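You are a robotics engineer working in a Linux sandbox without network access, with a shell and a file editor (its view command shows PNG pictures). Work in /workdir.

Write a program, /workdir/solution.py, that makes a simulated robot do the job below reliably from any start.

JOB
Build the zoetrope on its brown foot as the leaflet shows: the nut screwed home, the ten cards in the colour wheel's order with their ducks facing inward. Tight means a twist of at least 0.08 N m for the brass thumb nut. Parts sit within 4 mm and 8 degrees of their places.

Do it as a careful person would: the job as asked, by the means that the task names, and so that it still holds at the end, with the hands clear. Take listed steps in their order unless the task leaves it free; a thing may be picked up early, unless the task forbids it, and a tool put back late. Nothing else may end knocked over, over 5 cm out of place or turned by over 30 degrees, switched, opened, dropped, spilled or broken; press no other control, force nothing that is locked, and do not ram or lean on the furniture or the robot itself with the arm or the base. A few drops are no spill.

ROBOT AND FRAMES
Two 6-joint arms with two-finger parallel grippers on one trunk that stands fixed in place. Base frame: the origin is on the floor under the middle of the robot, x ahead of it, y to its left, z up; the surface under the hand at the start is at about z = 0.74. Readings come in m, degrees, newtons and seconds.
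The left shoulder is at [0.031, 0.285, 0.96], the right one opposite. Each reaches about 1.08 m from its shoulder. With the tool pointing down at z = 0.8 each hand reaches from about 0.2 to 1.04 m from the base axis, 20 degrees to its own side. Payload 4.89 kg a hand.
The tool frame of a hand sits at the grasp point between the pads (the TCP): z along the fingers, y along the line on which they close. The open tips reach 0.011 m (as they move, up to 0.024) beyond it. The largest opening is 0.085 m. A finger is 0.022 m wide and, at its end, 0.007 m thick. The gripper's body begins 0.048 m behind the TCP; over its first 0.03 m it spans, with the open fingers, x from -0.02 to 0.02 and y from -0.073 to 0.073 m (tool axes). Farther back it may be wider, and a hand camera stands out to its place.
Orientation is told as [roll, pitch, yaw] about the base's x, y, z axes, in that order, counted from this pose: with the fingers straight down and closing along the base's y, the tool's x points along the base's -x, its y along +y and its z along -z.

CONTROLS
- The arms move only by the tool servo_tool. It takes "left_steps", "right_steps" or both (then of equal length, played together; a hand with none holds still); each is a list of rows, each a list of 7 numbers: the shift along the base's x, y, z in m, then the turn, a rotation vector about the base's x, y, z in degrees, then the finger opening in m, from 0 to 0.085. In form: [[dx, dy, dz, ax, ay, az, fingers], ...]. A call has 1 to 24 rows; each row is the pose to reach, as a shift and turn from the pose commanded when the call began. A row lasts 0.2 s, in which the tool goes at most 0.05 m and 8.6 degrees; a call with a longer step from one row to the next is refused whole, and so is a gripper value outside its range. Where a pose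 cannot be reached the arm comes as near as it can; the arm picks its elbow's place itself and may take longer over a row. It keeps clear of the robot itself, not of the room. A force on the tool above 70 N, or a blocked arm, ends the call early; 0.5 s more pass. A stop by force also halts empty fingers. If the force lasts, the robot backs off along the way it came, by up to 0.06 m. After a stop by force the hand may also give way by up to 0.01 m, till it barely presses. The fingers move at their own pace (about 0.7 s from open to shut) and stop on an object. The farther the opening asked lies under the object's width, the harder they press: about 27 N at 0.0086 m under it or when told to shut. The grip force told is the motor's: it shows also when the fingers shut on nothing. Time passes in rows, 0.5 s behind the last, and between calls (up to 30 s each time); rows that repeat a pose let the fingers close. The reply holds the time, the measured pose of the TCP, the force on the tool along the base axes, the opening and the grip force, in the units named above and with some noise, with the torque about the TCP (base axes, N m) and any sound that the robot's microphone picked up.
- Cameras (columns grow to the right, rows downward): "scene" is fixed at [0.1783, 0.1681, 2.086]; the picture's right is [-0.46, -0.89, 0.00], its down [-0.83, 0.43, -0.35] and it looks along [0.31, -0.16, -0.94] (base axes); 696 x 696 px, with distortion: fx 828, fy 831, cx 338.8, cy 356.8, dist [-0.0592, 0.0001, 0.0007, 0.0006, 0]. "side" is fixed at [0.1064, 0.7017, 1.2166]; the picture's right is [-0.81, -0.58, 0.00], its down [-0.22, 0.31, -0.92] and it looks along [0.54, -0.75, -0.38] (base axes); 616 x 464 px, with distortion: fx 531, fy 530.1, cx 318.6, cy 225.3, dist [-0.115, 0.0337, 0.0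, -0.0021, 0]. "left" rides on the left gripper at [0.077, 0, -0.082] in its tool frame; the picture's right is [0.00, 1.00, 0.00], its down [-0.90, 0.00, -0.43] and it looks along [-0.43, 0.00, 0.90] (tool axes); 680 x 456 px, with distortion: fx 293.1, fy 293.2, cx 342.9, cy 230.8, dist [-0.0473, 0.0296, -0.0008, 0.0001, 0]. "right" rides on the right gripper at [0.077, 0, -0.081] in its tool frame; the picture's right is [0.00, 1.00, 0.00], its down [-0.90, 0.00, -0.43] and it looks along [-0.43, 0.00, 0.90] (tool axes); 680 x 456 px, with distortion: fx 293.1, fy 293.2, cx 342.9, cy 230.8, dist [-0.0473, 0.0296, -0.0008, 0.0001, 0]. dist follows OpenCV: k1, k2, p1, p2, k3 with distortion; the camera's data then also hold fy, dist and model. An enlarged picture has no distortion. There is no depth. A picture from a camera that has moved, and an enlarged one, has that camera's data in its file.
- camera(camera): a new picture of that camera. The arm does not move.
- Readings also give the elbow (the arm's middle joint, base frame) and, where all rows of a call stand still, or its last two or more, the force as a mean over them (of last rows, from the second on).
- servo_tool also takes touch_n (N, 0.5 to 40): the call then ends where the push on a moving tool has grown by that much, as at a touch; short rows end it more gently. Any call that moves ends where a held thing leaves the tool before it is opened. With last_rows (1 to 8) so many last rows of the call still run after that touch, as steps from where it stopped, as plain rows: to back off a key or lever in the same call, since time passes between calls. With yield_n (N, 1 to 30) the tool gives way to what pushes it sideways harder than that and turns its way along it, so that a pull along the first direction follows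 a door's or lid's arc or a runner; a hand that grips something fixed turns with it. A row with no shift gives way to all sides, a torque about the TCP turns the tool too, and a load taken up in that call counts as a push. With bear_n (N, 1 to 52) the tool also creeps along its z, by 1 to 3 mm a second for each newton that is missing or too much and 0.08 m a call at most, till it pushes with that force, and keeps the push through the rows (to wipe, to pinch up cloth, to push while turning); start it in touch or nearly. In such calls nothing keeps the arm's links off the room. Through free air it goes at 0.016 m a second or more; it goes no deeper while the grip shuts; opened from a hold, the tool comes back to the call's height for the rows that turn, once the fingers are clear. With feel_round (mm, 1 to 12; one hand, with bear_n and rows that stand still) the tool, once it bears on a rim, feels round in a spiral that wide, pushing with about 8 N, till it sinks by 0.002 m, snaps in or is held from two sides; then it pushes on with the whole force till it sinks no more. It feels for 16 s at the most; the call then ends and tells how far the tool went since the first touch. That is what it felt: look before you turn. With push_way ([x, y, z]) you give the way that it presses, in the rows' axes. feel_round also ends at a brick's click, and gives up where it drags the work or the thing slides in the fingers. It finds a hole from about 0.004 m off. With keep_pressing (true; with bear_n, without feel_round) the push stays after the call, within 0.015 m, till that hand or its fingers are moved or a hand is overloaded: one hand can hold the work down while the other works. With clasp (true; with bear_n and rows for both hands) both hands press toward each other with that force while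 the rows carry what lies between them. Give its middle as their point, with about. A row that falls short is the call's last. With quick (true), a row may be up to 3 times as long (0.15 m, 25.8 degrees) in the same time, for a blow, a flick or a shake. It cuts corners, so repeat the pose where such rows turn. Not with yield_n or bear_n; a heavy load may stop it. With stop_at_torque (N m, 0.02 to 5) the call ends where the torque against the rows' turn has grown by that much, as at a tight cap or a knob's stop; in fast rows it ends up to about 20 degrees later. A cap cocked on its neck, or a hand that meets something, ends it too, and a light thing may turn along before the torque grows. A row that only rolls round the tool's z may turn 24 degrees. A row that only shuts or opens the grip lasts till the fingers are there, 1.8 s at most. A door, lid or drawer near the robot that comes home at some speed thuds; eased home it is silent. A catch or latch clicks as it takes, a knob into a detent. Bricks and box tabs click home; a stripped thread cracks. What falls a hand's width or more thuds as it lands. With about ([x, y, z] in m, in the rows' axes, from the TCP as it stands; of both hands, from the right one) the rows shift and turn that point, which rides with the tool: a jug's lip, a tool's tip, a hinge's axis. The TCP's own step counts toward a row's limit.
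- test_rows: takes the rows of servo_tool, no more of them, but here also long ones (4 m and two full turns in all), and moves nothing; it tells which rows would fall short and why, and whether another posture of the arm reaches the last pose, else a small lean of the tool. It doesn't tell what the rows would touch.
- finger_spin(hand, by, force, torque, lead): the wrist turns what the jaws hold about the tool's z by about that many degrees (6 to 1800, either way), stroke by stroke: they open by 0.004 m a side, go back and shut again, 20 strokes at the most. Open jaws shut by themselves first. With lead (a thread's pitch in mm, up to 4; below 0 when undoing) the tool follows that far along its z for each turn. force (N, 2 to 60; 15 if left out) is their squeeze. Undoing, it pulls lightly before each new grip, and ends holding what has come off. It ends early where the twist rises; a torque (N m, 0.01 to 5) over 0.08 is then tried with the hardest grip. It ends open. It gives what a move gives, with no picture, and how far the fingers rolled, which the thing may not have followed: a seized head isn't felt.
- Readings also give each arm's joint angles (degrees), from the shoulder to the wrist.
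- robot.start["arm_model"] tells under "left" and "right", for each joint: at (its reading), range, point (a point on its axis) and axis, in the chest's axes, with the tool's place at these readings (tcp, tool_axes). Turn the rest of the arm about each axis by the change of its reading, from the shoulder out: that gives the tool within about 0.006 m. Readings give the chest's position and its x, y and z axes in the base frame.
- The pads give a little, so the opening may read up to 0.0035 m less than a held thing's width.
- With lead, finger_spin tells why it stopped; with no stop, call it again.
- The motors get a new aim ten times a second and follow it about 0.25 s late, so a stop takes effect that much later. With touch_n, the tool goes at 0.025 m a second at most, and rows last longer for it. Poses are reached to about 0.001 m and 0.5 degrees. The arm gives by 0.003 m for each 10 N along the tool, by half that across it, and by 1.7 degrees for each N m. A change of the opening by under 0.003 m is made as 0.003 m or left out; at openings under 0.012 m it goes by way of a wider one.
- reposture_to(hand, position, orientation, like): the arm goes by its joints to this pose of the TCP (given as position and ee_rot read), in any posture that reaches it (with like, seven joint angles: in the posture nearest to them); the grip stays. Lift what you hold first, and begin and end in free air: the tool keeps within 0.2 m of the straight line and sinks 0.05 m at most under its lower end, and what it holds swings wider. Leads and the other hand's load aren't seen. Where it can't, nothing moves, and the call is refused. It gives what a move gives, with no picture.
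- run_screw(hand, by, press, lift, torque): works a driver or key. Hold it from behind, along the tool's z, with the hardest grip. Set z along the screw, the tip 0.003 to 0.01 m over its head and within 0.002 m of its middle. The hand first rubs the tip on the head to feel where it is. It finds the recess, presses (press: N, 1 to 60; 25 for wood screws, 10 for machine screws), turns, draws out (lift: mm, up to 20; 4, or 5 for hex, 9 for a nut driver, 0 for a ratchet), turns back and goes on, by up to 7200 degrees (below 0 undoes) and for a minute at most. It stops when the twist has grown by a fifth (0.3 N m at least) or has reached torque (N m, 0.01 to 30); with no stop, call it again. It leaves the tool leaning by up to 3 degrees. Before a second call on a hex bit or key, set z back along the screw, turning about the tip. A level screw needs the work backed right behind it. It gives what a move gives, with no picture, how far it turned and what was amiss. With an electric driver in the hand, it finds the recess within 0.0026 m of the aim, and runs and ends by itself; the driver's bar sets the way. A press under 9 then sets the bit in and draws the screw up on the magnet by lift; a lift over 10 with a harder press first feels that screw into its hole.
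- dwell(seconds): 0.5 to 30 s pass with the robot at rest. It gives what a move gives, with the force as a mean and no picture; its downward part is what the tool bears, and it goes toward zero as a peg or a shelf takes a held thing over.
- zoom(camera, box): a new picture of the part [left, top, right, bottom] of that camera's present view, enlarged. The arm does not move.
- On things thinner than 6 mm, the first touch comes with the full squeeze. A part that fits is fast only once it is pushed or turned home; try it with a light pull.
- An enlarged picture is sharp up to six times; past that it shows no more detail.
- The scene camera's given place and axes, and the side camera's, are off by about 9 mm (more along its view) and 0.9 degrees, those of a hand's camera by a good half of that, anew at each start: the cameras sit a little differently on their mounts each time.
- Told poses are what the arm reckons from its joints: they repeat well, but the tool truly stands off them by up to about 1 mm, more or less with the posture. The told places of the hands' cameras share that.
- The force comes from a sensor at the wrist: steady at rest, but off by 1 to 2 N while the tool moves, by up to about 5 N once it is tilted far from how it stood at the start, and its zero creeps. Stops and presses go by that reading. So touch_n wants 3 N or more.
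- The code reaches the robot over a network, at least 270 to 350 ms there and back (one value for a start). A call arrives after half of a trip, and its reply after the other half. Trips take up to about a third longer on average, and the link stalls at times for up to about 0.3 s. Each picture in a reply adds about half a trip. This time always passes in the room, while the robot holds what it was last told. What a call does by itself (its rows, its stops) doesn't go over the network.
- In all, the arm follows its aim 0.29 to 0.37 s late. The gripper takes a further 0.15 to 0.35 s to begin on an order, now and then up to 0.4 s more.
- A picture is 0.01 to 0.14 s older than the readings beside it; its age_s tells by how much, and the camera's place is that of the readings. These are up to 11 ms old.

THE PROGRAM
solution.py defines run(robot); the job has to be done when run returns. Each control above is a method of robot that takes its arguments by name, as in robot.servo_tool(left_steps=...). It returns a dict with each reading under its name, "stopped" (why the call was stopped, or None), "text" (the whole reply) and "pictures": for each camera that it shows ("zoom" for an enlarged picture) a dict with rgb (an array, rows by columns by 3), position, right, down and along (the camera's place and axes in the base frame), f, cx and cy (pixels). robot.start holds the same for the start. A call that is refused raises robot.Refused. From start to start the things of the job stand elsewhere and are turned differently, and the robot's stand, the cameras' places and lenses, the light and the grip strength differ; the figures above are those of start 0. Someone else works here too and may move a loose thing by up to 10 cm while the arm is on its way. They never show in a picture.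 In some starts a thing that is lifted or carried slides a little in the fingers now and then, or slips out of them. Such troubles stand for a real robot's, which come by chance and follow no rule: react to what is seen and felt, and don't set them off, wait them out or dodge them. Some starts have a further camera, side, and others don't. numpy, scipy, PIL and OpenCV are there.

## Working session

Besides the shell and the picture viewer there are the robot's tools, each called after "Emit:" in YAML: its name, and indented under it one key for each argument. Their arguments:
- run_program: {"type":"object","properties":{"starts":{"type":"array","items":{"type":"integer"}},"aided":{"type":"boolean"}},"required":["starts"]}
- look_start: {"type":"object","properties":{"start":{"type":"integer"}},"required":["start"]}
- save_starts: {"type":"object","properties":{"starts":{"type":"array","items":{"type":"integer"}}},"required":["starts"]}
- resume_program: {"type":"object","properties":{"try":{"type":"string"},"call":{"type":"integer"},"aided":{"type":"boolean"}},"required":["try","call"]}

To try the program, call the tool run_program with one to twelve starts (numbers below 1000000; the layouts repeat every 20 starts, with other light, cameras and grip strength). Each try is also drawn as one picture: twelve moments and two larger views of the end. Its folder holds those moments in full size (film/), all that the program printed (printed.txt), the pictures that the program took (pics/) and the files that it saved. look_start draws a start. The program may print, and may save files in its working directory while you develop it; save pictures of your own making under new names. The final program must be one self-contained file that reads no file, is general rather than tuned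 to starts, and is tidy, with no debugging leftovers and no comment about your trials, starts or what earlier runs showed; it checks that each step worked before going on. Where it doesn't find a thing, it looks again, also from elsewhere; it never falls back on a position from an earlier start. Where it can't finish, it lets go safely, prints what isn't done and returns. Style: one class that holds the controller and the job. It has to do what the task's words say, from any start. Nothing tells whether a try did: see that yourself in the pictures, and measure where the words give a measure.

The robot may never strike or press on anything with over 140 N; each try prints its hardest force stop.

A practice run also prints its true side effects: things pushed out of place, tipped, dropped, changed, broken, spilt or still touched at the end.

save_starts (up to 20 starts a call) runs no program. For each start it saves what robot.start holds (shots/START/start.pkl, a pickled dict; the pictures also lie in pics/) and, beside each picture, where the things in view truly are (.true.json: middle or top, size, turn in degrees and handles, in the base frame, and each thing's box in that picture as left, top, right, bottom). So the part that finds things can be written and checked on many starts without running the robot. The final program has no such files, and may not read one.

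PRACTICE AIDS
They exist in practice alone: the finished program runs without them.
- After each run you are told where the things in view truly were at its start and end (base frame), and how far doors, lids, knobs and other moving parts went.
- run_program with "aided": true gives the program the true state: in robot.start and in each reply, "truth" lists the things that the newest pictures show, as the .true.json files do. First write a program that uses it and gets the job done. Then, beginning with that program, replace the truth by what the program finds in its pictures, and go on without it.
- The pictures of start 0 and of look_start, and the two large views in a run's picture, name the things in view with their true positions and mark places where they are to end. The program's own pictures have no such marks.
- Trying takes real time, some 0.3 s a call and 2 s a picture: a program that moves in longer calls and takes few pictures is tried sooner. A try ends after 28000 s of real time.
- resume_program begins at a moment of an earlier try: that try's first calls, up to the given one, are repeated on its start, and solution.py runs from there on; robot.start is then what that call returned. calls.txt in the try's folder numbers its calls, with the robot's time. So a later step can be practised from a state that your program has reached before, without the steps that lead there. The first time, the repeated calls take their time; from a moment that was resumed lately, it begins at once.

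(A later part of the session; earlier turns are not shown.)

```bash
cd /workdir/dev; wc -l src/*.py; cat src/c_job.py
```

```text
   257 src/a_head.py
   352 src/a_parts.py
   238 src/a_search.py
   403 src/b_robot.py
   853 src/c_job.py
  2103 total

    # ------------------------------------------------------------ finding things

    def sweep(self):
        """Fresh views of the whole board and the table round it."""
        self.survey = []
        for hand in HANDS:
            self.opening[hand] = WIDE
            for x, y in ((0.09, 0.22), (0.06, 0.04), (-0.1, 0.08), (-0.1, 0.3)):
                self.travel(hand, self.within_reach(hand, tool_pose([x, y * SIDE[hand], 0.23])))
                self.survey.append(self.look(hand))
        self.take_stock()

    def take_stock(self):
        """Notes where the loose parts seem to lie, so as to keep clear of them."""
        self.likely = {name: candidates(self.survey, name, "disc" in self.done)
                       for name in (*PARTS, "band") if name not in self.done}
        self.loose = {name: pose(points[0]) for name, points in self.likely.items() if points}

    def fit_part(self, hand, view, name, point):
        if name == "band":
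            return fit_band([view], pose(point), [0.01, 0.01, 0.008, 8, 8, 1e-3])
        if name == "disc":
            near = self.close_up(hand, view, point, 0.1)
            return best_of([fit_disc(near, pose(point + up * UP), [0.015, 0.015, 0.008, 8, 8, 20])
                            for up in (0, 0.013)])
        near, shifts = self.close_up(hand, view, point, 0.03), spread(0.004, 0.001)
        guesses = [pose(point), pose(point + PARTS[name].height * UP, turn(roll=180))][:1 + (name == "nut")]
        return best_of([fit_ring(near, name, guess, [0.003, 0.003, 0.0002, 0.1, 0.1, 1e-3],
                                 raster(shifts, shifts, 0, 0, 0, 0)) for guess in guesses])

    def measure(self, hand, name, near):
        """The pose of a part that the hand's camera sees lying upright at a place or in its neighbourhood, or None."""
        view = self.look(hand)
        fits = [self.fit_part(hand, view, name, near)]
        if fits[0][2] < 0.7:
            fits += [self.fit_part(hand, view, name, point)
                     for point in candidates([view], name, "disc" in self.done, near, (0.2, 0.2))[:2]]
        place, _, share = best_of(fits)
        self.say(hand, 'measure', name, (place[:3, 3] * 1000).round(1), 'tilt %.1f share %.2f' % (tilt_of(place), share), np.round([f[2] for f in fits], 2))  #DBG
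        return place if share > (0.62 if name in RINGS else 0.42) and tilt_of(place) < 20 else None

    def circle_round(self, point, half, phase, height=0.25):
        """Close-ups of a place from five sides."""
        hand, views = "left" if point[1] > 0.1 else "right", []
        self.opening[hand] = WIDE
        middle = np.clip(-self.posture(hand, tool_pose(point))[1], -15, 15) + phase
        yaws = middle + np.array([-130, -65, 0, 65, 130])
        for yaw in yaws if tool_angles(self.tool(hand))[0] < middle else yaws[::-1]:
            camera = np.minimum(point * [1, 1, 0] - 0.17 * heading(yaw) + height * UP, [0.2, 1, 1])
            self.travel(hand, self.within_reach(hand, self.viewpoint(hand, camera, yaw)), height - 0.09, settle=2)
            views.append(self.close_up(hand, self.look(hand), point, half))
        return views

    def search_part(self, name, near, phase=12):
        """The pose of a part that lies anyhow near a place, by views from all sides; or None."""
        close, height, likely = (0.05, 0.25, []) if name in RINGS else (0.11, 0.28, [])
        for half, turned in ((0.14, phase), (close, -phase)):
            place, _, share = search_round(self.circle_round(near, half, turned, height), name, near, likely)
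            likely = [place]
            near = apply(place, shape_of(name).mean(0))
            self.say("right", 'search', name, (near * 1000).round(1), 'tilt %.1f share %.2f' % (tilt_of(place), share))  #DBG
        if name not in ("disc", "nut") and tilt_of(place) > 90:
            place = upside_down(name, place)
        return place if share > (0.24 if name == "band" else 0.38) else None

    def find(self, name):
        """A part's pose, and whether it shows from above. Looks where it was last, then surveys the board afresh."""
        points = [self.last_place * [1, 1, self.last_place[2] < 0.02]]
        for count, phase in ((0, 12), (3, -20), (8, 0)):
            if count:
                self.sweep()
                points = [*self.likely[name][:count], self.last_place]
            for point in points:
                hand = "left" if point[1] > 0 else "right"
                self.opening[hand] = WIDE
                over = tool_pose([point[0] + 0.02, point[1], 0.16 if name in RINGS else 0.18])
                self.travel(hand, self.within_reach(hand, over))
                place = self.measure(hand, name, point)
                if place is not None:
                    return place, True
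            for point in points:
                place = self.search_part(name, point, phase)
                if place is not None:
                    return place, False
        raise RuntimeError(f"the {name} was not found")

    def look_down_axis(self, hand, height, pitch=0.0):
        """A view from straight over the spindle."""
        def strain(tool):
            return (abs(tool_angles(tool)[0] - now) + 1e4 * max(0, 0.02 - self.spare_reach(hand, tool))
                    + 1e3 * (self.twist(hand, tool) > 160))

        now = tool_angles(self.tool(hand))[0]
        self.opening[hand] = WIDE
        self.travel(hand, min((self.viewpoint(hand, self.axis + height * UP, yaw, 0, pitch)
                               for yaw in range(-150, 151, 15)), key=strain), settle=2)
        return self.look(hand)

    def view_spindle(self, hand):
        """Measures where the spindle stands; returns the view down it, a close-up, and whether its tip shows."""
        view = self.look_down_axis(hand, 0.235)
        near = self.close_up(hand, view, self.axis + TIP * UP, 0.022)
        rim, shifts = circle(TIP_RADIUS, 0, 36), spread(0.003, 0.0002)
        start = best_guess(near, rim, pose(self.axis + TIP * UP) @ raster(shifts, shifts, 0, 0, 0, 0), 0.0003)
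        tip, _, share = fit_outline([near], rim, start, [0.001, 0.001, 1e-5, 0.01, 0.01, 0.01], (0.0004, 0.0003),
                                    edge_finder(least=0.02))
        self.say(hand, 'spindle', (tip[:3, 3] * 1000).round(2), 'share %.2f' % share)  #DBG
        if share > 0.35:
            self.axis = tip[:3, 3] * [1, 1, 0]
        return view, near, share > 0.35

    def find_spindle(self):
        """Makes sure that the foot stands between its cleats, by the other hand's camera if need be."""
        if not any(self.view_spindle(hand)[2] for hand in ("right", "left", "right")):
            raise RuntimeError("the foot's spindle was not found")

    def watch_from(self, hand):
        """A view down on the drum from a hand's own side."""
        self.opening[hand] = WIDE
        camera = self.axis + [-0.02, 0.2 * SIDE[hand], 0.33]
        self.travel(hand, self.within_reach(hand, self.viewpoint(hand, camera, 0, -20 * SIDE[hand], 0)),
                    settle=3, apart=0.15)
        return self.look(hand)

    # ------------------------------------------------------------ picking things up

    def other_cards(self):
        """The poses of the middles of the cards that stand in the rack and in the drum."""
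        drum = [standing_card(self.axis, way) for way in self.standing]
        return [place @ CARD_MIDDLE for place in (*self.rack.values(), *drum)]

    def obstacles(self, skip=None):
        """Points on everything that stands on or beside the board."""
        def wall(points, top, bottom=-0.017):
            return np.vstack([points * [1, 1, 0] + z * UP for z in np.arange(top, bottom, -0.007)])

        def post(place, radius, *heights):
            return wall(circle(radius, 0, int(radius * 900) + 6)[:, :3] + place, *heights)

        def fence(corners, top):
            return wall(np.vstack([segment(a, b, 0.006)[:, :3] for a, b in zip(corners, corners[1:])]), top)

        (x0, y0), (x1, y1) = RACK_CORNERS
        card = np.array([[-0.02, 0, 0], [0.02, 0, 0]])
        points = [fence([(x0, y0, 0), (x0, y1, 0), (x1, y1, 0), (x1, y0, 0), (x0, y0, 0)], RACK_TOP - 0.004),
                  fence([(-0.2, 0.445, 0), (0.2, 0.445, 0)], 0.08), post(self.axis, 0.004, TIP),
                  post(self.axis, FOOT_RADIUS, FOOT_TOP), post(self.axis, 0.066, 0.01)]
        points += [post(np.r_[peg, 0], 0.003, 0.008) for peg in PEGS]
        points += [fence(apply(middle, card), middle[2, 3] + CARD_HEIGHT / 2) for middle in self.other_cards()]
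        points += [segment((0.19 + 0.577 * z, -0.21, z), (0.19 + 0.577 * z, 0.21, z), 0.01)[:, :3]
                   for z in np.arange(0, 0.24, 0.012)]
        if "disc" in self.done:
            points += [post(self.axis, radius, DRUM + RIM, DRUM) for radius in (0.057, 0.068, DISC_RADIUS)]
            points.append(post(self.axis, PARTS["disc"].radius, TIP))
        for name, place in self.loose.items():
            if name in ("band", "disc") and name not in (*self.done, skip):
                points += [post(place[:3, 3], radius, BAND_HEIGHT + 0.012) for radius in (0.03, DISC_RADIUS)]
            if name in PARTS and name not in (*self.done, skip):
                points.append(post(place[:3, 3], PARTS[name].radius, place[2, 3] + PARTS[name].height))
        return np.vstack(points)

    def clearance(self, hand, tool, opening, points):
        """The least distance from the gripper and its camera to these points and to the board; below 0 in a clash."""
        camera = self.mount[hand][:3, 3]
        boxes = np.array(finger_boxes(opening) + [[(-0.042, -0.05, -0.28), (0.042, 0.05, -0.075)],
                                                  [camera - (0.04, 0.025, 0.03), camera + (0.022, 0.025, 0.016)]])
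        corners = apply(tool, np.vstack([box_corners(box) for box in boxes[4:]]))
        local = apply(inverse(tool), points)[:, None]
        outside = np.maximum(boxes[:, 0] - local, local - boxes[:, 1])
        gaps = np.linalg.norm(np.maximum(outside, 0), axis=-1) + np.minimum(outside.max(-1), 0)
        return min(gaps.min(), (corners[:, 2] - terrain(corners, False)).min())

    def plan_grip(self, name, options, hands=HANDS, best=None):
        """Of tool poses with their costs, the one with the most room and reach to spare; else the best so far."""
        if not options:
            return best
        points = nearest(self.obstacles(name), options[0][0][:3, 3], 4000)
        for hand, (tool, cost) in product(hands, options):
            hover = tool @ pose([0, 0, -0.06])
            spare, twist = min(self.spare_reach(hand, tool), self.spare_reach(hand, hover)), self.twist(hand, tool)
            cost += 0.003 * twist + 10 * max(0, 0.05 - spare) - 3 * SIDE[hand] * tool[1, 3]
            cost += 2 * sum(np.abs((tool - old) * [1, 1, 1, 10]).max() < 0.2 for old in self.failed)
            if spare < 0.01 or twist > 150 or abs(tool_angles(tool)[0]) > 165 or best and cost > best.cost:
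                continue
            room = self.clearance(hand, tool, opening_for(name), points)
            sight = np.linspace(apply(tool, [0, 0, 0.012]), apply(hover, self.mount[hand][:3, 3]), 16)
            cost += 300 * max(0, 0.012 - room) + 3000 * max(0, 0.002 - room)
            cost += 100 * max(0, 0.016 - np.linalg.norm(points[:, None] - sight, axis=-1).min()) * (name in self.loose)
            if not best or cost < best.cost:
                best = SimpleNamespace(name=name, hand=hand, tool=tool, cost=cost, room=room)
        if best and best.name == name: print('plan', name, len(options), best and (best.hand, tool_angles(best.tool).round(), 'cost %.2f clear %.1f spare %.0f' % (best.cost, 1000 * best.room, 1000 * self.spare_reach(best.hand, best.tool))))  #DBG
        return best

    def grip(self, hand, name, place, tool):
        """Feels its way down to the tool pose and shuts the fingers; False, and backs off, if that takes nothing."""
        if not self.move(hand, tool, step=0.005, touch_n=5) and self.tool(hand)[2, 3] > tool[2, 3] + 0.0006:
            self.move(hand, tool, touch_n=5)
        if np.linalg.norm((self.tool(hand) - tool)[:3, 3]) < (0.006 if squeeze_for(name) else 0.003):
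            self.set_fingers(hand, squeeze_for(name))
            self.say(hand, 'gripped', name)  #DBG
            if self.holds(hand, name):
                self.held[hand], self.load[hand] = inverse(self.tool(hand)) @ place, name
                return True
            self.set_fingers(hand, opening_for(name))
        self.failed.append(tool)
        self.move(hand, tool @ pose([0, 0, -0.06]))
        return False

    def pick(self, name, caught=None):
        """Takes a loose part, or one that is caught at a known place; returns the hand that holds it, or None."""
        place, plain = self.find(name) if caught is None else (caught, False)
        for _ in range(4):
            self.last_place = place[:3, 3]
            plan = self.plan_grip(name, grips(name, place))
            under = "disc" in self.done and under_drum(apply(place, shape_of(name)) - self.axis)
            if name in RINGS and caught is None and (plan is None or plan.room < 0.001 or tilt_of(place) > 12 or under):
                plan = self.plan_grip(name, slanted_grips(name, place))
                if plan is not None and self.lift_out(plan, place):
                    self.lay_down(plan.hand)
                return None
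            if plan is None:
                raise RuntimeError(f"the {name} lies out of reach")
            hand, tool = plan.hand, plan.tool
            self.opening[hand] = opening_for(name)
            hover = shifted(tool, 0.06 * UP) if plain else tool @ pose([0, 0, -0.06])
            self.travel(hand, hover, max(0.16 if plain else 0.2, hover[2, 3]), settle=2)
            seen = self.measure(hand, name, place[:3, 3]) if plain else place
            if seen is None:
                place, plain = self.search_part(name, place[:3, 3]), False
                if place is None:
                    return None
                continue
            shift, place = (seen - place)[:3, 3], seen
            if np.linalg.norm(shift) < 0.004:
                return self.take(hand, name, place, shifted(tool, shift * [1, 1, 0.5]))
        return None

    def take(self, hand, name, place, tool):
        """Grips a round part and lifts it, over everything if it hangs askew; returns the hand, or None."""
        if not self.grip(hand, name, place, tool):
            return None
        self.held[hand] = between_pads(name, self.held[hand])
        self.move(hand, shifted(self.tool(hand), 0.025 * UP), step=0.008, settle=0)
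        if tilt_of(place) > 15 and self.loaded(hand):
            lowest = apply(self.carried(hand), shape_of(name))[:, 2].min()
            lift = max(0, (CARD_TOPS if name == "band" else TIP) + 0.015 - lowest)
            self.move(hand, self.within_reach(hand, shifted(self.tool(hand), lift * UP)), step=0.02)
< truncated lines 255-588 >
...@ place) * [1e3, 1e3, 1e3, 57.3, 57.3, 57.3]).round(1), 'share %.2f' % share)  #DBG
        self.held["right"] = inverse(self.tool("right")) @ place

    def insert_card(self, watch, way):
        """Puts the right hand's card into the slot at this bearing; returns that slot, or None if the card is lost."""
        hand, guess = "right", pose(self.axis + DRUM * UP, turn(way))
        outside = shifted(slot_pose(guess, way), 0.028 * UP + 0.02 * heading(way))
        for attempt in range(6):
            if not self.move(hand, self.tool(hand) @ pose([0, 0, -0.016]), step=0.005, settle=0):
                tool = outside @ inverse(self.held[hand])
                self.travel(hand, tool, tool[2, 3] + 0.028, settle=2, apart=0.15)
            if not self.holds(hand, "card"):
                return None
            near = self.close_up(hand, self.look(hand), self.axis + (DRUM + RIM) * UP, 0.095)
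            drum = fit_disc(near, guess, [0.0015, 0.0015, 0.0005, 0.8, 0.8, 20])[0]
            self.say(hand, 'drum', (drum[:3, 3] * 1000).round(1), 'yaw %.1f tilt %.1f' % (wrap(bearing(drum[:3, 0]) - way, 36), tilt_of(drum)))  #DBG
            slot = slot_pose(drum, way)
            self.measure_card(watch, near)
            aim = slot @ pose([0, (0, 0, 0.0008, -0.0008, 0.0016, -0.0016)[attempt], 0.012])
            if self.bring(hand, self.held[hand], aim, 0.008, touch_n=4):
                self.move(hand, self.carried(hand) @ pose([0, 0, -0.0135]) @ inverse(self.held[hand]),
                          step=0.0015, touch_n=4)
            self.say(hand, 'in slot', ((inverse(slot) @ self.carried(hand))[:3, 3] * 1000).round(1))  #DBG
            if not self.holds(hand, "card"):
                return None
            if np.linalg.norm((self.carried(hand) - slot)[:3, 3]) < 0.0025:
                return slot
        raise RuntimeError("a card would not go into its slot")

    def set_card(self, colour, watch, way, last):
        """Puts the held card in and turns the next slot to the station; True if it is then seen to stand there."""
        slot = self.insert_card(watch, way)
        if slot is None:
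            self.set_fingers("right", opening_for("card"))
            return False
        stopped = not last and self.swing("right", STATION + 36 - bearing(slot[:3, 3] - self.axis))
        place = self.carried("right")
        self.leave_card("right")
        seen = card_colour(self.close_up("left", watch, place[:3, 3], 0.06), place, (0.013, 0.015, 0.017))
        print('   seen', colour, seen, None if seen is None else colour_miss(seen, colour, 0.8).round(2))  #DBG
        return not stopped and seen is not None and colour_miss(seen, colour, 0.8) < 0.3

    def set_cards(self):
        """Puts in, in the wheel's order, every card that the drum lacks."""
        for _ in range(12):
            self.read_drum("right")
            rest = [colour for colour in self.order if colour not in self.done]
            if not rest:
                return
            way, watch = self.present_slot("right", rest[0]), None
            for colour in takewhile(rest.__contains__, self.order[self.order.index(rest[0]):]):
                if colour not in self.rack or not self.take_card(colour):
                    self.recover_card(colour)
                    self.view_spindle("left")
                    self.read_drum("left")
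                    way, watch = self.present_slot("left", colour), None
                watch = watch or self.watch_from("left")
                if not self.set_card(colour, watch, way, colour == rest[-1]):
                    self.say("right", 'ANOMALY', colour)  #DBG
                    self.last_seen[colour] = self.last_place
                    break
                self.done.append(colour)
                self.last_seen.pop(colour, None)
                way = STATION
        raise RuntimeError("the cards could not all be put in")

    def straighten_cards(self, hand):
        """Leans inward every card that leans out, where it would catch the band."""
        for _ in range(4):
            self.read_drum(hand)
            ways = [way for way, lean in self.standing.items() if lean > 1.2]
            for way in ways:
                self.reseat_card(hand, way)
            if not ways:
                return

    # ------------------------------------------------------------ a card that has fallen

    def find_card(self, colour, near):
        """The pose of the middle of a card that has fallen near a place, and whether its way round is sure."""
        slots = [pose([x, y, RACK_FLOOR], turn(90)) @ CARD_MIDDLE for x, ys in RACK_ROWS.items() for y in ys]
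        beside = [(0.1 * heading(way), 0.16, 12) for way in range(0, 360, 90)]
        for shift, wide, phase in ((0, 0.14, 12), (0, 0.18, -20), *beside):
            middle, views = pose(near * [1, 1, 0] + shift), []
            for half, turned, enough in ((wide, phase, 0.8), (0.07, -phase, 0.42)):
                views += self.circle_round(middle[:3, 3], half, turned)
                middle, share = search_card(views[-5:], colour, middle[:3, 3], [middle, *slots], self.other_cards())
                print('   card search', colour, (middle[:3, 3] * 1000).round(1), 'share %.2f' % share)  #DBG
                if share > enough:
                    return right_way_round(views, colour, middle)
        raise RuntimeError(f"the {colour} card fell and was not found")

    def plan_rescue(self, middle, sure):
        """The best hold on a fallen card, and whether it is fit for the drum or for handing over."""
        passable = edge_grips("width", middle, (90, 105, 120, 240, 255, 270), (-0.5, -0.25, 0))
        holds = [("card", ["right"], face_grips(middle, [0], [0], [0], [0]), True), ("width", ["left"], passable, True)]
        holds = holds * sure + [(name, HANDS, edge_grips(name, middle, range(0, 360, 5), spread(1.04, 0.08)), False)
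                                for name in ("width", "length")]
        holds.append(("card", HANDS, face_grips(middle, range(0, 360, 90), (0, 180), (-1, 0, 1), (-20, 0, 20)), False))
        best = None, False
        for name, hands, options, ready in holds:
            options = [(tool, cost + 3 * (not ready)) for tool, cost in options if tilt_of(tool) > STEEPEST]
            plan = self.plan_grip(name, options, hands, best[0])
            best = best if plan is best[0] else (plan, ready)
        return best

    def hand_over(self):
        """Passes the card that the left hand holds by its width to the right hand; True if that then holds it."""
        held = self.held["left"]
        lean = 45 + np.degrees(np.arcsin(held[2, 2])) / 2
        card = pose([-0.07, 0.15, 0.13], turn(-25, lean) @ turn(0 if held[2, 1] < 0 else 180))
        self.park("right")
        if not self.loaded("left") or self.travel("left", card @ inverse(held), 0.2, settle=2, apart=0):
            return False
        card = self.carried("left")
        self.opening["right"] = 0.026
        self.travel("right", card @ top_grip(-0.03), 0.24, apart=0)
        if not self.loaded("left") or not self.grip("right", "card", card, card @ top_grip()):
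            return False
        self.held["right"] = inverse(top_grip())
        self.set_fingers("left", 0.056)
        self.move("left", self.tool("left") @ pose([0, 0, -0.07]), step=0.02)
        return self.loaded("right")

    def recover_card(self, colour):
        """Gets a fallen card back into the right hand, by way of a free spot and the left hand if need be."""
        self.last_place = self.last_seen.get(colour, self.axis)
        for _ in range(14):
            middle, sure = self.find_card(colour, self.last_place)
            plan, ready = self.plan_rescue(middle, sure)
            if plan is None:
                break
            self.last_place = middle[:3, 3]
            lifted = self.lift_out(plan, middle @ inverse(CARD_MIDDLE))
            if lifted and ready and (plan.hand == "right" or self.hand_over()):
                return
            if self.loaded(plan.hand):
                self.lay_down(plan.hand)
        raise RuntimeError(f"the {colour} card fell and could not be taken up again")

    # ------------------------------------------------------------ band

    def measure_band(self, hand, watch, slack):
        """Finds where the band sits in the fingers, by both hands' cameras."""
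        view = self.look(hand)
        guess = view.tool @ self.held[hand]
        place, _, share = fit_band([view, self.close_up(other_hand(hand), watch, guess[:3, 3], 0.1)], guess, slack)
        self.say(hand, 'band held', (six_of(inverse(guess) @ place) * [1e3, 1e3, 1e3, 57.3, 57.3, 57.3]).round(1), (place[:3, 3] * 1000).round(1), 'tilt %.1f share %.2f' % (tilt_of(place), share))  #DBG
        if share > 0.2:
            self.held[hand] = inverse(view.tool) @ place

    def lower_band(self, hand, watch):
        """Lowers the held band over the cards as far as the fingers can go; True if it is round them all."""
        goal = self.level_goal(hand, self.axis + (CARD_TOPS + 0.022) * UP)
        for _ in range(2):
            tool = goal @ inverse(self.held[hand])
            self.travel(hand, tool, tool[2, 3], settle=2, apart=0.1)
            if not self.holds(hand, "band"):
                return False
            self.measure_band(hand, watch, [0.01, 0.01, 0.01, 8, 8, 1e-3])
        if self.bring(hand, self.held[hand], shifted(goal, -0.019 * UP), touch_n=4):
            tips = apply(self.tool(hand), [[x, 0, tip_reach(0)] for x in (-0.011, 0.011)])
            room = tips[:, 2].min() - CARD_TOPS - 0.0015
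            self.move(hand, shifted(self.tool(hand), -room * UP), step=0.002, touch_n=3)
        if not self.holds(hand, "band"):
            return False
        self.measure_band(hand, watch, [0.003, 0.003, 0.006, 5, 5, 1e-3])
        return apply(self.carried(hand), circle(BAND_INNER, 0)[:, :3])[:, 2].max() < CARD_TOPS - 0.006

    def put_on_band(self, hand, watch):
        """Lets the held band down over the cards, unless it is lost on the way."""
        for _ in range(3):
            if self.lower_band(hand, watch) or not self.holds(hand, "band"):
                self.set_fingers(hand, 0.016)
                self.move(hand, self.rise(hand, 0.19), step=0.02)
                return
            self.move(hand, shifted(self.tool(hand), 0.04 * UP), step=0.01)
            self.park(hand)
            self.straighten_cards(other_hand(hand))
            watch = self.watch_from(other_hand(hand))
        raise RuntimeError("the band would not go over the cards")

    def band_in_place(self, place):
        seat = self.axis + BAND_SEAT * UP
        return place is not None and np.linalg.norm(place[:3, 3] - seat) < 0.005 and tilt_of(place) < 4

    def band_on_drum(self):
        """The band's pose if both cameras see it on the drum; else None."""
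        views = [self.watch_from(hand) for hand in HANDS]
        views = [self.close_up(hand, view, self.axis + 0.08 * UP, 0.11) for hand, view in zip(HANDS, views)]
        guesses = [pose(self.axis + height * UP) for height in (BAND_SEAT, CARD_TOPS)]
        guesses += [pose(self.axis + 0.09 * UP, lean) for lean in leanings([20])]
        place, _, share = best_of([fit_band(views, guess, [0.006, 0.006, 0.01, 6, 6, 1e-3]) for guess in guesses])
        self.say("right", 'band on drum', (place[:3, 3] * 1000).round(1), 'tilt %.1f share %.2f' % (tilt_of(place), share))  #DBG
        return place if share > 0.2 else None

    def centre_band(self, hand, way):
        """Pushes the band in where it stands out, with one finger; the other finger is then inside the cards."""
        opening = self.opening[hand] = 0.03
        height = BAND_SEAT + BAND_HEIGHT - 0.007 + tip_reach(opening)
        tool = tool_pose(self.axis + (BAND_OUTER - opening / 2) * heading(way) + height * UP, wrap(way + 90, 180))
        outside = shifted(tool, 0.007 * heading(way))
        self.travel(hand, shifted(outside, 0.06 * UP), 0.17, settle=2)
        self.look(hand)
        if self.bring(hand, np.eye(4), outside, 0.012, 0.0006, touch_n=4):
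            self.move(hand, tool, step=0.001, settle=2, touch_n=3)
            self.say(hand, 'pushed', round(way), ((self.tool(hand) - tool)[:3, 3] * 1000).round(1))  #DBG
            self.move(hand, outside, step=0.004)
        self.move(hand, self.rise(hand, 0.17), step=0.015)

    def set_band(self):
        """Puts the band on, again if it is lost or caught on the cards, and centres it."""
        self.straighten_cards("right")
        place, pushes, self.last_place = None, 0, [*self.likely["band"], self.axis][0]
        for _ in range(12):
            if self.band_in_place(place):
                self.centre_band("right", bearing(place[:3, 3] - self.axis))
                place, pushes = self.band_on_drum(), pushes + 1
            else:
                hand, place = self.pick("band", place), None
                if hand is not None:
                    self.put_on_band(hand, self.watch_from(other_hand(hand)))
                    place = self.band_on_drum()
            if not self.band_in_place(place):
                place = self.search_part("band", self.last_place)
            if self.band_in_place(place) and (pushes > 1 or np.linalg.norm((place[:3, 3] - self.axis)[:2]) < 0.0015):
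                return
        raise RuntimeError("the band could not be put on")

    # ------------------------------------------------------------ the whole job

    def build(self):
        self.set_up()
        self.read_rack()
        self.travel("right", self.within_reach("right", tool_pose([0.09, -0.2, 0.23])))
        self.survey.append(self.look("right"))
        self.take_stock()
        self.find_spindle()
        for name in PARTS:
            hand = self.mount_part(name)
            self.done.append(name)
        self.screw_nut(hand)
        self.done.append("tightening")
        self.read_wheel()
        self.set_cards()
        self.set_band()
        self.done.append("band")
        self.set_cards()

    def clear_hands(self):
        """Sets down whatever is still held and takes both hands away from the work."""
        for hand in self.board:
            if self.loaded(hand):
                self.lay_down(hand)
            elif not self.opening[hand]:
                self.set_fingers(hand, self.width(hand) + 0.012)
        for hand in self.board:
            self.park(hand)

    def run(self):
        for stage in (self.build, self.clear_hands):
            try:
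                stage()
            except (RuntimeError, ValueError, cv2.error, self.robot.Refused) as trouble:
                print("Stopped:", trouble)
        missing = [step + " card" * (step in COLOURS) for step in (*PARTS, "tightening", *COLOURS, "band")
                   if step not in self.done]
        print("Not done: " + ", ".join(missing) if missing else "The zoetrope is built.")


def run(robot):
    Zoetrope(robot).run()
```

View /workdir/runs/039_start5231/film.png

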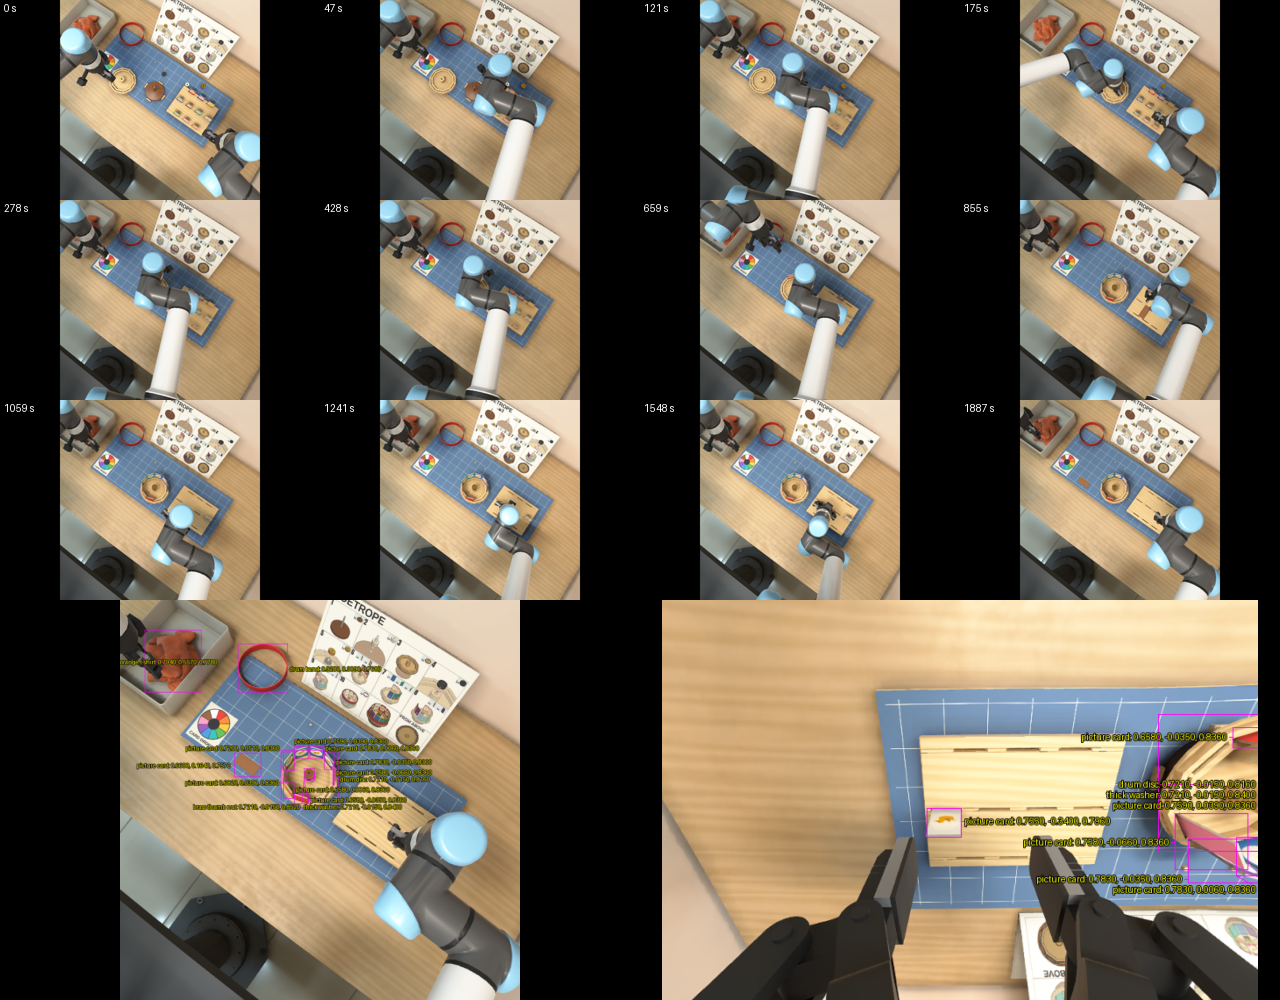

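```bash
cd /workdir/dev; sed -n 255,590p src/c_job.py
```

```text
        points = cKDTree(nearest(points, tool[:3, 3], 2000))

        def trouble(shift):
            gaps = np.array([(points.query(shape + share * shift)[0].min(),
                              self.clearance(hand, shifted(tool, share * shift), self.width(hand), points.data))
                             for share in (0.25, 0.5, 0.75, 1)])
            return (np.hypot(*shift[:2]) + 0.2 * ("disc" in self.done and under_drum(shape + shift - self.axis))
                    + 0.1 * (terrain(shape + shift, False) < 0).mean() + 5 * np.maximum(0, 0.008 - gaps).sum())

        return min((length * heading(way) + height * UP for length in np.arange(0, 0.1, 0.015)
                    for way in range(0, 360, 20 if length else 360) for height in (0.022, 0.008)), key=trouble)

    def lift_out(self, plan, place):
        """Takes a fallen thing as planned and lifts it clear; True if the hand then holds it."""
        hand = plan.hand
        self.opening[hand] = opening_for(plan.name)
        self.travel(hand, plan.tool @ pose([0, 0, -0.07]), 0.17, settle=2)
        self.look(hand)
        if self.grip(hand, plan.name, place, plan.tool):
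            shift = self.way_out(hand)
            self.say(hand, 'lift', (shift * 1000).round())  #DBG
            self.move(hand, shifted(self.tool(hand), shift), step=0.005, touch_n=5)
            self.failed += [plan.tool] * (not self.loaded(hand))
        return self.loaded(hand)

    def bring(self, hand, held, goal, drop=0.006, tolerance=0.0004, **options):
        """Brings a pose that rides with the tool down to a goal in steps, each correcting what the last one missed."""
        for rest in (drop, drop / 2, 0, 0, 0):
            target = shifted(goal, rest * UP)
            here = self.tool(hand)
            miss = (target - here @ held)[:3, 3]
            if rest == 0 and np.hypot(*miss[:2]) < tolerance and abs(miss[2]) < 0.001:
                break
            wanted = target @ inverse(held)
            if np.linalg.norm(six_of(inverse(here) @ wanted)[3:]) < np.radians(0.7):
                wanted = shifted(here, miss)
            if self.move(hand, wanted, settle=2, **options):
                return False
        self.say(hand, 'brought', ((self.tool(hand) @ held - goal)[:3, 3] * 1000).round(2))  #DBG
        return True

    def level_goal(self, hand, position):
        """A level pose there for a held round part, turned so that the arm is at ease."""
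        def strain(goal):
            tool = goal @ inverse(self.held[hand])
            return 0.002 * self.twist(hand, tool) - 10 * min(self.spare_reach(hand, tool), 0.05)

        return min((pose(position, turn(yaw)) for yaw in range(0, 360, 5)), key=strain)

    def free_spot(self, name):
        """A clear place for a thing on the mat that both hands reach."""
        spots = plane_points(np.array([-0.02, 0.1, 0]), (0.1, 0.16), 0.02).reshape(-1, 3)
        room = np.linalg.norm((spots[:, None] - self.obstacles(name))[..., :2], axis=-1).min(1)
        reach = [min(self.spare_reach(hand, tool_pose(spot + 0.1 * UP)) for hand in HANDS) for spot in spots]
        return spots[(np.minimum(room, 0.11) + 2 * np.minimum(reach, 0.02)).argmax()]

    def lay_down(self, hand):
        """Sets what a hand holds on a free spot, as flat as the arm can."""
        name, held = self.load[hand], self.held[hand]
        spot, shape, options = self.free_spot(name), apply(held, shape_of(name)), []
        for lean, yaw in product(leanings([15, 30, 38, 45]), range(0, 360, 15)):
            tool = pose(rotation=lean @ turn(yaw) @ DOWN)
            points = apply(tool, shape)
            underside = np.r_[points.mean(0)[:2], points[:, 2].min()]
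            options.append((shifted(tool, spot - underside), 0.2 * askew(name, tool @ held)))
        plan = self.plan_grip(name, options, [hand])
        if plan is None:
            raise RuntimeError("there is no free spot within reach")
        if not self.travel(hand, shifted(plan.tool, 0.02 * UP), 0.21, settle=2):
            self.move(hand, shifted(plan.tool, -0.001 * UP), step=0.003, touch_n=4)
        self.say(hand, 'laid down', (spot * 1000).round())  #DBG
        self.set_fingers(hand, min(self.width(hand) + 0.016, WIDE))
        self.move(hand, self.tool(hand) @ pose([0, 0, -0.06]), step=0.012)

    # ------------------------------------------------------------ parts on the spindle

    def measure_held(self, hand, name):
        """Finds where a ring or the disc sits in the fingers now."""
        view = self.look(hand)
        guess = view.tool @ self.held[hand]
        if name == "disc":
            place, _, share = best_of([fit_disc(view, shifted(guess, -down * UP), [0.005, 0.005, 0.005, 5, 5, 20])
                                       for down in (0, 0.012)])
        else:
            near, shifts = self.close_up(hand, view, apply(guess, PARTS[name].height * UP), 0.03), spread(0.01, 0.001)
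            place, _, share = fit_ring(near, name, guess, [0.005, 0.0004, 0.005, 0.5, 10, 1e-3],
                                       raster(shifts, 0, shifts, 0, spread(20, 5), 0))
        self.say(hand, 'held', name, (six_of(inverse(guess) @ place) * [1e3, 1e3, 1e3, 57.3, 57.3, 57.3]).round(1), 'share %.2f' % share)  #DBG
        if share > 0.3:
            self.held[hand] = inverse(view.tool) @ place

    def put_on_spindle(self, hand, name):
        """Lowers a held part down the spindle and lets go of it there, unless it is lost on the way."""
        def underside():
            return self.carried(hand)[2, 3]

        def go_to(height, step, **options):
            self.move(hand, shifted(self.tool(hand), (height - underside()) * UP), step=step, **options)

        lowest = THREAD_START if name == "nut" else PARTS[name].seat
        passed = THREAD_START + 0.0025 if name == "nut" else SHOULDER - 0.004
        for _ in range(4):
            tool = self.level_goal(hand, self.axis + (TIP + 0.02) * UP) @ inverse(self.held[hand])
            self.travel(hand, tool, tool[2, 3], settle=2)
            if not self.holds(hand, name):
                break
            self.measure_held(hand, name)
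            goal = pose(self.axis + (TIP + 0.002) * UP, turn(bearing(self.carried(hand)[:3, 0])))
            if self.bring(hand, self.held[hand], goal, touch_n=4):
                go_to(max(lowest - 0.001, SHOULDER - 0.007), 0.0015, touch_n=4)
                if underside() > passed and self.holds(hand, name):
                    self.play(hand, [self.tool(hand)] * 3, bear_n=5, feel_round=2, push_way=[0, 0, -1])
                    self.say(hand, 'felt %.1f' % (underside() * 1000))  #DBG
            if not self.holds(hand, name):
                break
            if underside() < passed:
                palm = apply(self.tool(hand), [0, 0, -0.044])[2]
                go_to(max(lowest + 0.0005, underside() + TIP - palm), 0.004, touch_n=4)
                self.say(hand, 'lowered %.1f' % (underside() * 1000))  #DBG
                break
            go_to(TIP + 0.02, 0.01)
        else:
            self.lay_down(hand)
        self.set_fingers(hand, opening_for(name))
        self.move(hand, self.rise(hand, TIP + 0.04), step=0.02, settle=0)

    def height_on_spindle(self, hand, name):
        """How high a part's underside is on the spindle, or None if it is not on it."""
        part = PARTS[name]
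        view, near, _ = self.view_spindle(hand)
        guess = pose(self.axis + part.seat * UP)
        if name == "disc":
            place, _, share = fit_disc(view, disc_on_axis(view, self.axis), [0.002, 0.002, 0.006, 1, 1, 20])
        else:
            rim, heights = circle(part.radius, part.wall[1]), np.arange(-0.002, TIP + 0.002 - part.seat, 0.001)
            start = best_guess(near, rim, guess @ raster(0, 0, heights, 0, 0, 0), 0.0006)
            place, _, share = fit_outline([near], rim, start, [0.001, 0.001, 0.004, 0.1, 0.1, 1e-3], (0.001, 0.0008),
                                          edge_finder())
            face = project(near, apply(place, circle(0.7 * part.radius, part.height)[:, :3]))
            share *= likeness(sample(near.rgb, face[None], 0.0), name).mean() > 0.25
        self.say(hand, 'on spindle', name, (place[:3, 3] * 1000).round(1), 'tilt %.1f share %.2f' % (tilt_of(place), share))  #DBG
        return place[2, 3] if share > (0.6 if name in ("bead", "washer") else 0.3) else None

    def mount_part(self, name):
        """Puts a part on the spindle, again if it is lost or caught; returns the hand that did it."""
        caught, self.last_place = None, [*self.likely[name], self.axis][0]
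        for _ in range(16):
            hand, caught = self.pick(name, caught), None
            if hand is None:
                continue
            self.put_on_spindle(hand, name)
            height = self.height_on_spindle(hand, name)
            if height is not None and height < (THREAD_START if name == "nut" else PARTS[name].seat) + 0.0035:
                return hand
            caught = None if height is None else pose(self.axis + height * UP)
        raise RuntimeError(f"the {name} could not be mounted")

    def roll(self, hand, degrees, **options):
        """Turns the tool about its own axis."""
        here, count = self.tool(hand), int(abs(degrees) / (12 if options else 22)) + 1
        path = [here @ pose(rotation=turn(angle)) for angle in np.linspace(0, degrees, count + 1)[1:]]
        return self.play(hand, path, **options)

    def tighten(self, hand, zero):
        """Turns the gripped nut on in small steps, bearing down so that the foot stays; True once it is tight."""
        twists = [0.0] * 3
        while len(twists) < 40 and (len(twists) < 14 or np.mean(twists[-6:]) > 0.03):
            self.play(hand, [self.tool(hand) @ pose(rotation=turn(1.7))] * 3, bear_n=8)
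            twists.append(self.state[hand + "_ft_torque"][2] - zero)
            if np.mean(twists[-3:]) > NUT_TORQUE or twists[-1] > 1.6 * NUT_TORQUE:
                self.say(hand, 'tight', np.round(twists[3:], 2))  #DBG
                return True
        self.say(hand, 'not tight', np.round(twists[3:], 2))  #DBG
        return False

    def screw_nut(self, hand):
        """Turns the nut down stroke by stroke until it resists, then tightens it."""
        first = np.clip(-self.posture(hand, tool_pose(self.axis))[1], -35, 35) + STROKE / 2
        grip = tool_pose(self.axis + (THREAD_START + 0.002 + tip_reach(0)) * UP, first)
        self.opening[hand] = 0.036
        self.travel(hand, shifted(grip, 0.02 * UP), grip[2, 3] + 0.02, settle=2)
        self.look(hand)
        resists = tight = False
        for stroke in range(24):
            self.bring(hand, np.eye(4), grip, 0.0 if stroke else 0.006, 0.0007)
            zero = self.state[hand + "_ft_torque"][2]
            self.set_fingers(hand, 0.0)
            gripped = self.holds(hand, "nut")
            if gripped and resists:
                tight, resists = self.tighten(hand, zero), False
            elif gripped:
                resists = self.roll(hand, STROKE, bear_n=5, stop_at_torque=0.06)
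            self.set_fingers(hand, 0.036)
            if tight or not gripped:
                break
            self.roll(hand, tool_angles(self.tool(hand))[0] - first)
        self.move(hand, self.rise(hand, TIP + 0.045), step=0.02, settle=0)
        height = self.height_on_spindle(hand, "nut")
        if not tight or height is None or height > PARTS["nut"].seat + 0.0035:
            raise RuntimeError("the nut could not be screwed home")

    # ------------------------------------------------------------ cards

    def read_rack(self):
        """Notes which card stands where in the rack."""
        for back in (0.1, 0.085, 0.115):
            places, colours = [], []
            self.opening["right"] = WIDE
            for x, ys in RACK_ROWS.items():
                camera = np.array([x - back, RACK_CORNERS[:, 1].mean(), 0.26])
                self.travel("right", self.within_reach("right", self.viewpoint("right", camera)))
                view = self.look("right")
                places += [pose([x, y, RACK_FLOOR], turn(90)) for y in ys]
                colours += [card_colour(view, place, (0.066, 0.068, 0.07)) for place in places[len(colours):]]
            if all(colour is not None for colour in colours):
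                names, worst = name_colours(colours, 0)
                print('rack', names, round(worst, 2))  #DBG
                if worst < 0.45:
                    self.rack = dict(zip(names, places))
                    return
        raise RuntimeError("the cards were not all found in the rack")

    def read_wheel(self):
        """Notes the colours of the wheel, clockwise, once most views of it agree."""
        for phase in (0, 25, -25):
            readings = [name_colours(wheel_tones(view), 1) for view in self.circle_round(WHEEL, 0.06, phase)]
            names, worst = min(readings, key=lambda reading: reading[1])
            print('wheel', names, [(other == names, round(float(miss), 2)) for other, miss in readings])  #DBG
            if worst < 0.25 and sum(other == names for other, _ in readings) > 2:
                self.order = names
                return
        raise RuntimeError("the colour wheel could not be read")

    def name_slots(self, view, ways):
        """Of these bearings of slots, the one for the first colour: by the colours of the cards that stand."""
        seen = {way: card_colour(view, standing_card(self.axis, way, lean), (0.013, 0.015, 0.017))
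                for way, lean in self.standing.items()}

        def miss(first):
            named = [(self.order[(first - way) // 36 % 10], tone) for way, tone in seen.items()]
            return sum((colour in self.rack) + 0.1 * (colour not in self.done)
                       + (0 if tone is None else colour_miss(tone, colour, 0.8)) for colour, tone in named)

        print('   slot misses', np.sort([miss(way) for way in ways])[:3].round(2))  #DBG
        return min(ways, key=miss)

    def read_drum(self, hand):
        """Looks down into the drum and notes each colour's slot and the cards that stand in them.

        Unless the picture shows as many cards as were put in, the fingers feel for those that it leaves in doubt.
        """
        near = self.close_up(hand, self.look_down_axis(hand, 0.31, 12), self.axis + 0.09 * UP, 0.09)
        slots = cards_in_drum(near, self.axis)
        ways = [way for way, (sign, _) in slots.items() if sign > 0]
        if len(ways) != sum(colour in self.done for colour in COLOURS):
            ways = [way for way, (sign, _) in slots.items()
                    if sign > 0.3 or sign > -0.1 and self.reseat_card(hand, way)]
        self.standing = {way: slots[way][1] for way in ways}
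        if ways:
            first = self.name_slots(near, slots)
        else:
            drum = fit_disc(near, pose(self.axis + DRUM * UP, turn(min(slots))), [0.0015, 0.0015, 0.0005, 0.8, 0.8, 20])
            first = bearing(drum[0][:3, 0])
        self.slots = {colour: (first - 36 * k) % 360 for k, colour in enumerate(self.order)}
        self.done = [step for step in self.done if step not in COLOURS]
        self.done += [colour for colour, way in self.slots.items() if way in ways and colour not in self.rack]
        self.say(hand, 'standing', {c: (w, float(self.standing[w])) for c, w in self.slots.items() if w in ways})  #DBG

    def swing(self, hand, degrees):
        """Turns the drum by the card that the hand holds in it."""
        here, pivot = self.tool(hand), pose(self.axis)
        shares = (1 - np.cos(np.linspace(0, np.pi, max(11, int(abs(degrees) / 3)))[1:])) / 2
        return self.play(hand, [pivot @ pose(rotation=turn(degrees * share)) @ inverse(pivot) @ here
                                for share in (*shares, 1)])

    def leave_card(self, hand, opening=0.013):
        self.set_fingers(hand, opening)
        self.move(hand, self.tool(hand) @ pose([0, 0, -CARD_PINCH - 0.012]), step=0.012, settle=0)

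    def reseat_card(self, hand, way, swing=0.0):
        """Pinches a card in the drum, which leans it inward, and may turn the drum by it; False if none is there."""
        tools = [standing_card(self.axis, way, SEATED_LEAN) @ top_grip(0.016, yaw) for yaw in (0, 180)]
        tool = min(tools, key=lambda option: abs(tool_angles(option)[0] + swing / 2))
        self.opening[hand] = 0.024
        self.travel(hand, tool @ pose([0, 0, -0.03]), 0.17, settle=2)
        self.look(hand)
        there = not self.bring(hand, np.eye(4), tool, 0.008, 0.0006, touch_n=4)
        if not there:
            self.set_fingers(hand, 0.0)
            there = self.holds(hand, "card")
            self.say(hand, 'pinched', round(way))  #DBG
            if swing and there:
                self.move(hand, self.tool(hand) @ pose([0, 0, 0.009]), step=0.0015, touch_n=4)
                self.swing(hand, swing)
        self.leave_card(hand, 0.016)
        return there

    def present_slot(self, hand, colour):
        """Turns the drum until a card's slot is near the station; returns that slot's bearing."""
        for _ in range(6):
            off = wrap(STATION - self.slots[colour], 360 if self.standing else 36)
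            if abs(off) <= 18:
                return STATION - off
            handle = min(self.standing, key=lambda way: (way - self.slots[colour] - 1) % 360)
            self.reseat_card(hand, handle, np.clip(off, -90, 90))
            self.read_drum(hand)
        raise RuntimeError("the drum could not be turned")

    def take_card(self, colour):
        """Grips a card in the rack with the right hand."""
        place = self.rack.pop(colour)
        tool, self.last_seen[colour] = place @ top_grip(), place[:3, 3]
        self.opening["right"] = opening_for("card")
        self.travel("right", shifted(tool, 0.04 * UP), 0.155, settle=2, apart=0.15)
        self.look("right")
        if not self.grip("right", "card", place, tool):
            return False
        self.held["right"] = pose([0, 0, self.tool("right")[2, 3] - RACK_FLOOR], DOWN)
        return True

    def measure_card(self, watch, edge_on):
        """Finds where the card sits in the right hand's fingers, by a view of its face and one of its edge."""
        guess = self.carried("right")
        near = self.close_up("left", watch, apply(guess, 0.025 * UP), 0.06)
        motions = raster(spread(0.008, 0.001), 0, np.arange(-0.028, 0.01, 0.001), 0, spread(12, 2), 0)
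        place, _, share = fit_card(near, guess, motions, [0.005, 0.0002, 0.02, 0.2, 8, 0.2])
        place = fit_card_edge(edge_on, place if share > 0.4 else guess)[0]
        self.say("right", 'card', (six_of(inverse(guess) @ place) * [1e3, 1e3, 1e3, 57.3, 57.3, 57.3]).round(1), 'share %.2f' % share)  #DBG
        self.held["right"] = inverse(self.tool("right")) @ place

    def insert_card(self, watch, way):
        """Puts the right hand's card into the slot at this bearing; returns that slot, or None if the card is lost."""
        hand, guess = "right", pose(self.axis + DRUM * UP, turn(way))
        outside = shifted(slot_pose(guess, way), 0.028 * UP + 0.02 * heading(way))
        for attempt in range(6):
            if not self.move(hand, self.tool(hand) @ pose([0, 0, -0.016]), step=0.005, settle=0):
```

```bash
cd /workdir/runs/039_start5231; wc -l calls.txt; head -5 calls.txt | cut -c1-300; ls pics | head; ls pics | tail -4
```

```text
904 calls.txt
1 2.1 s servo_tool
2 4.0 s servo_tool
3 4.4 s zoom
4 7.2 s servo_tool
5 7.6 s zoom
000_left.json
000_left.png
000_right.json
000_right.png
000_scene.json
000_scene.png
000_side.json
000_side.png
003_zoom.json
003_zoom.png
955_zoom.json
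955_zoom.png
958_zoom.json
958_zoom.png
```

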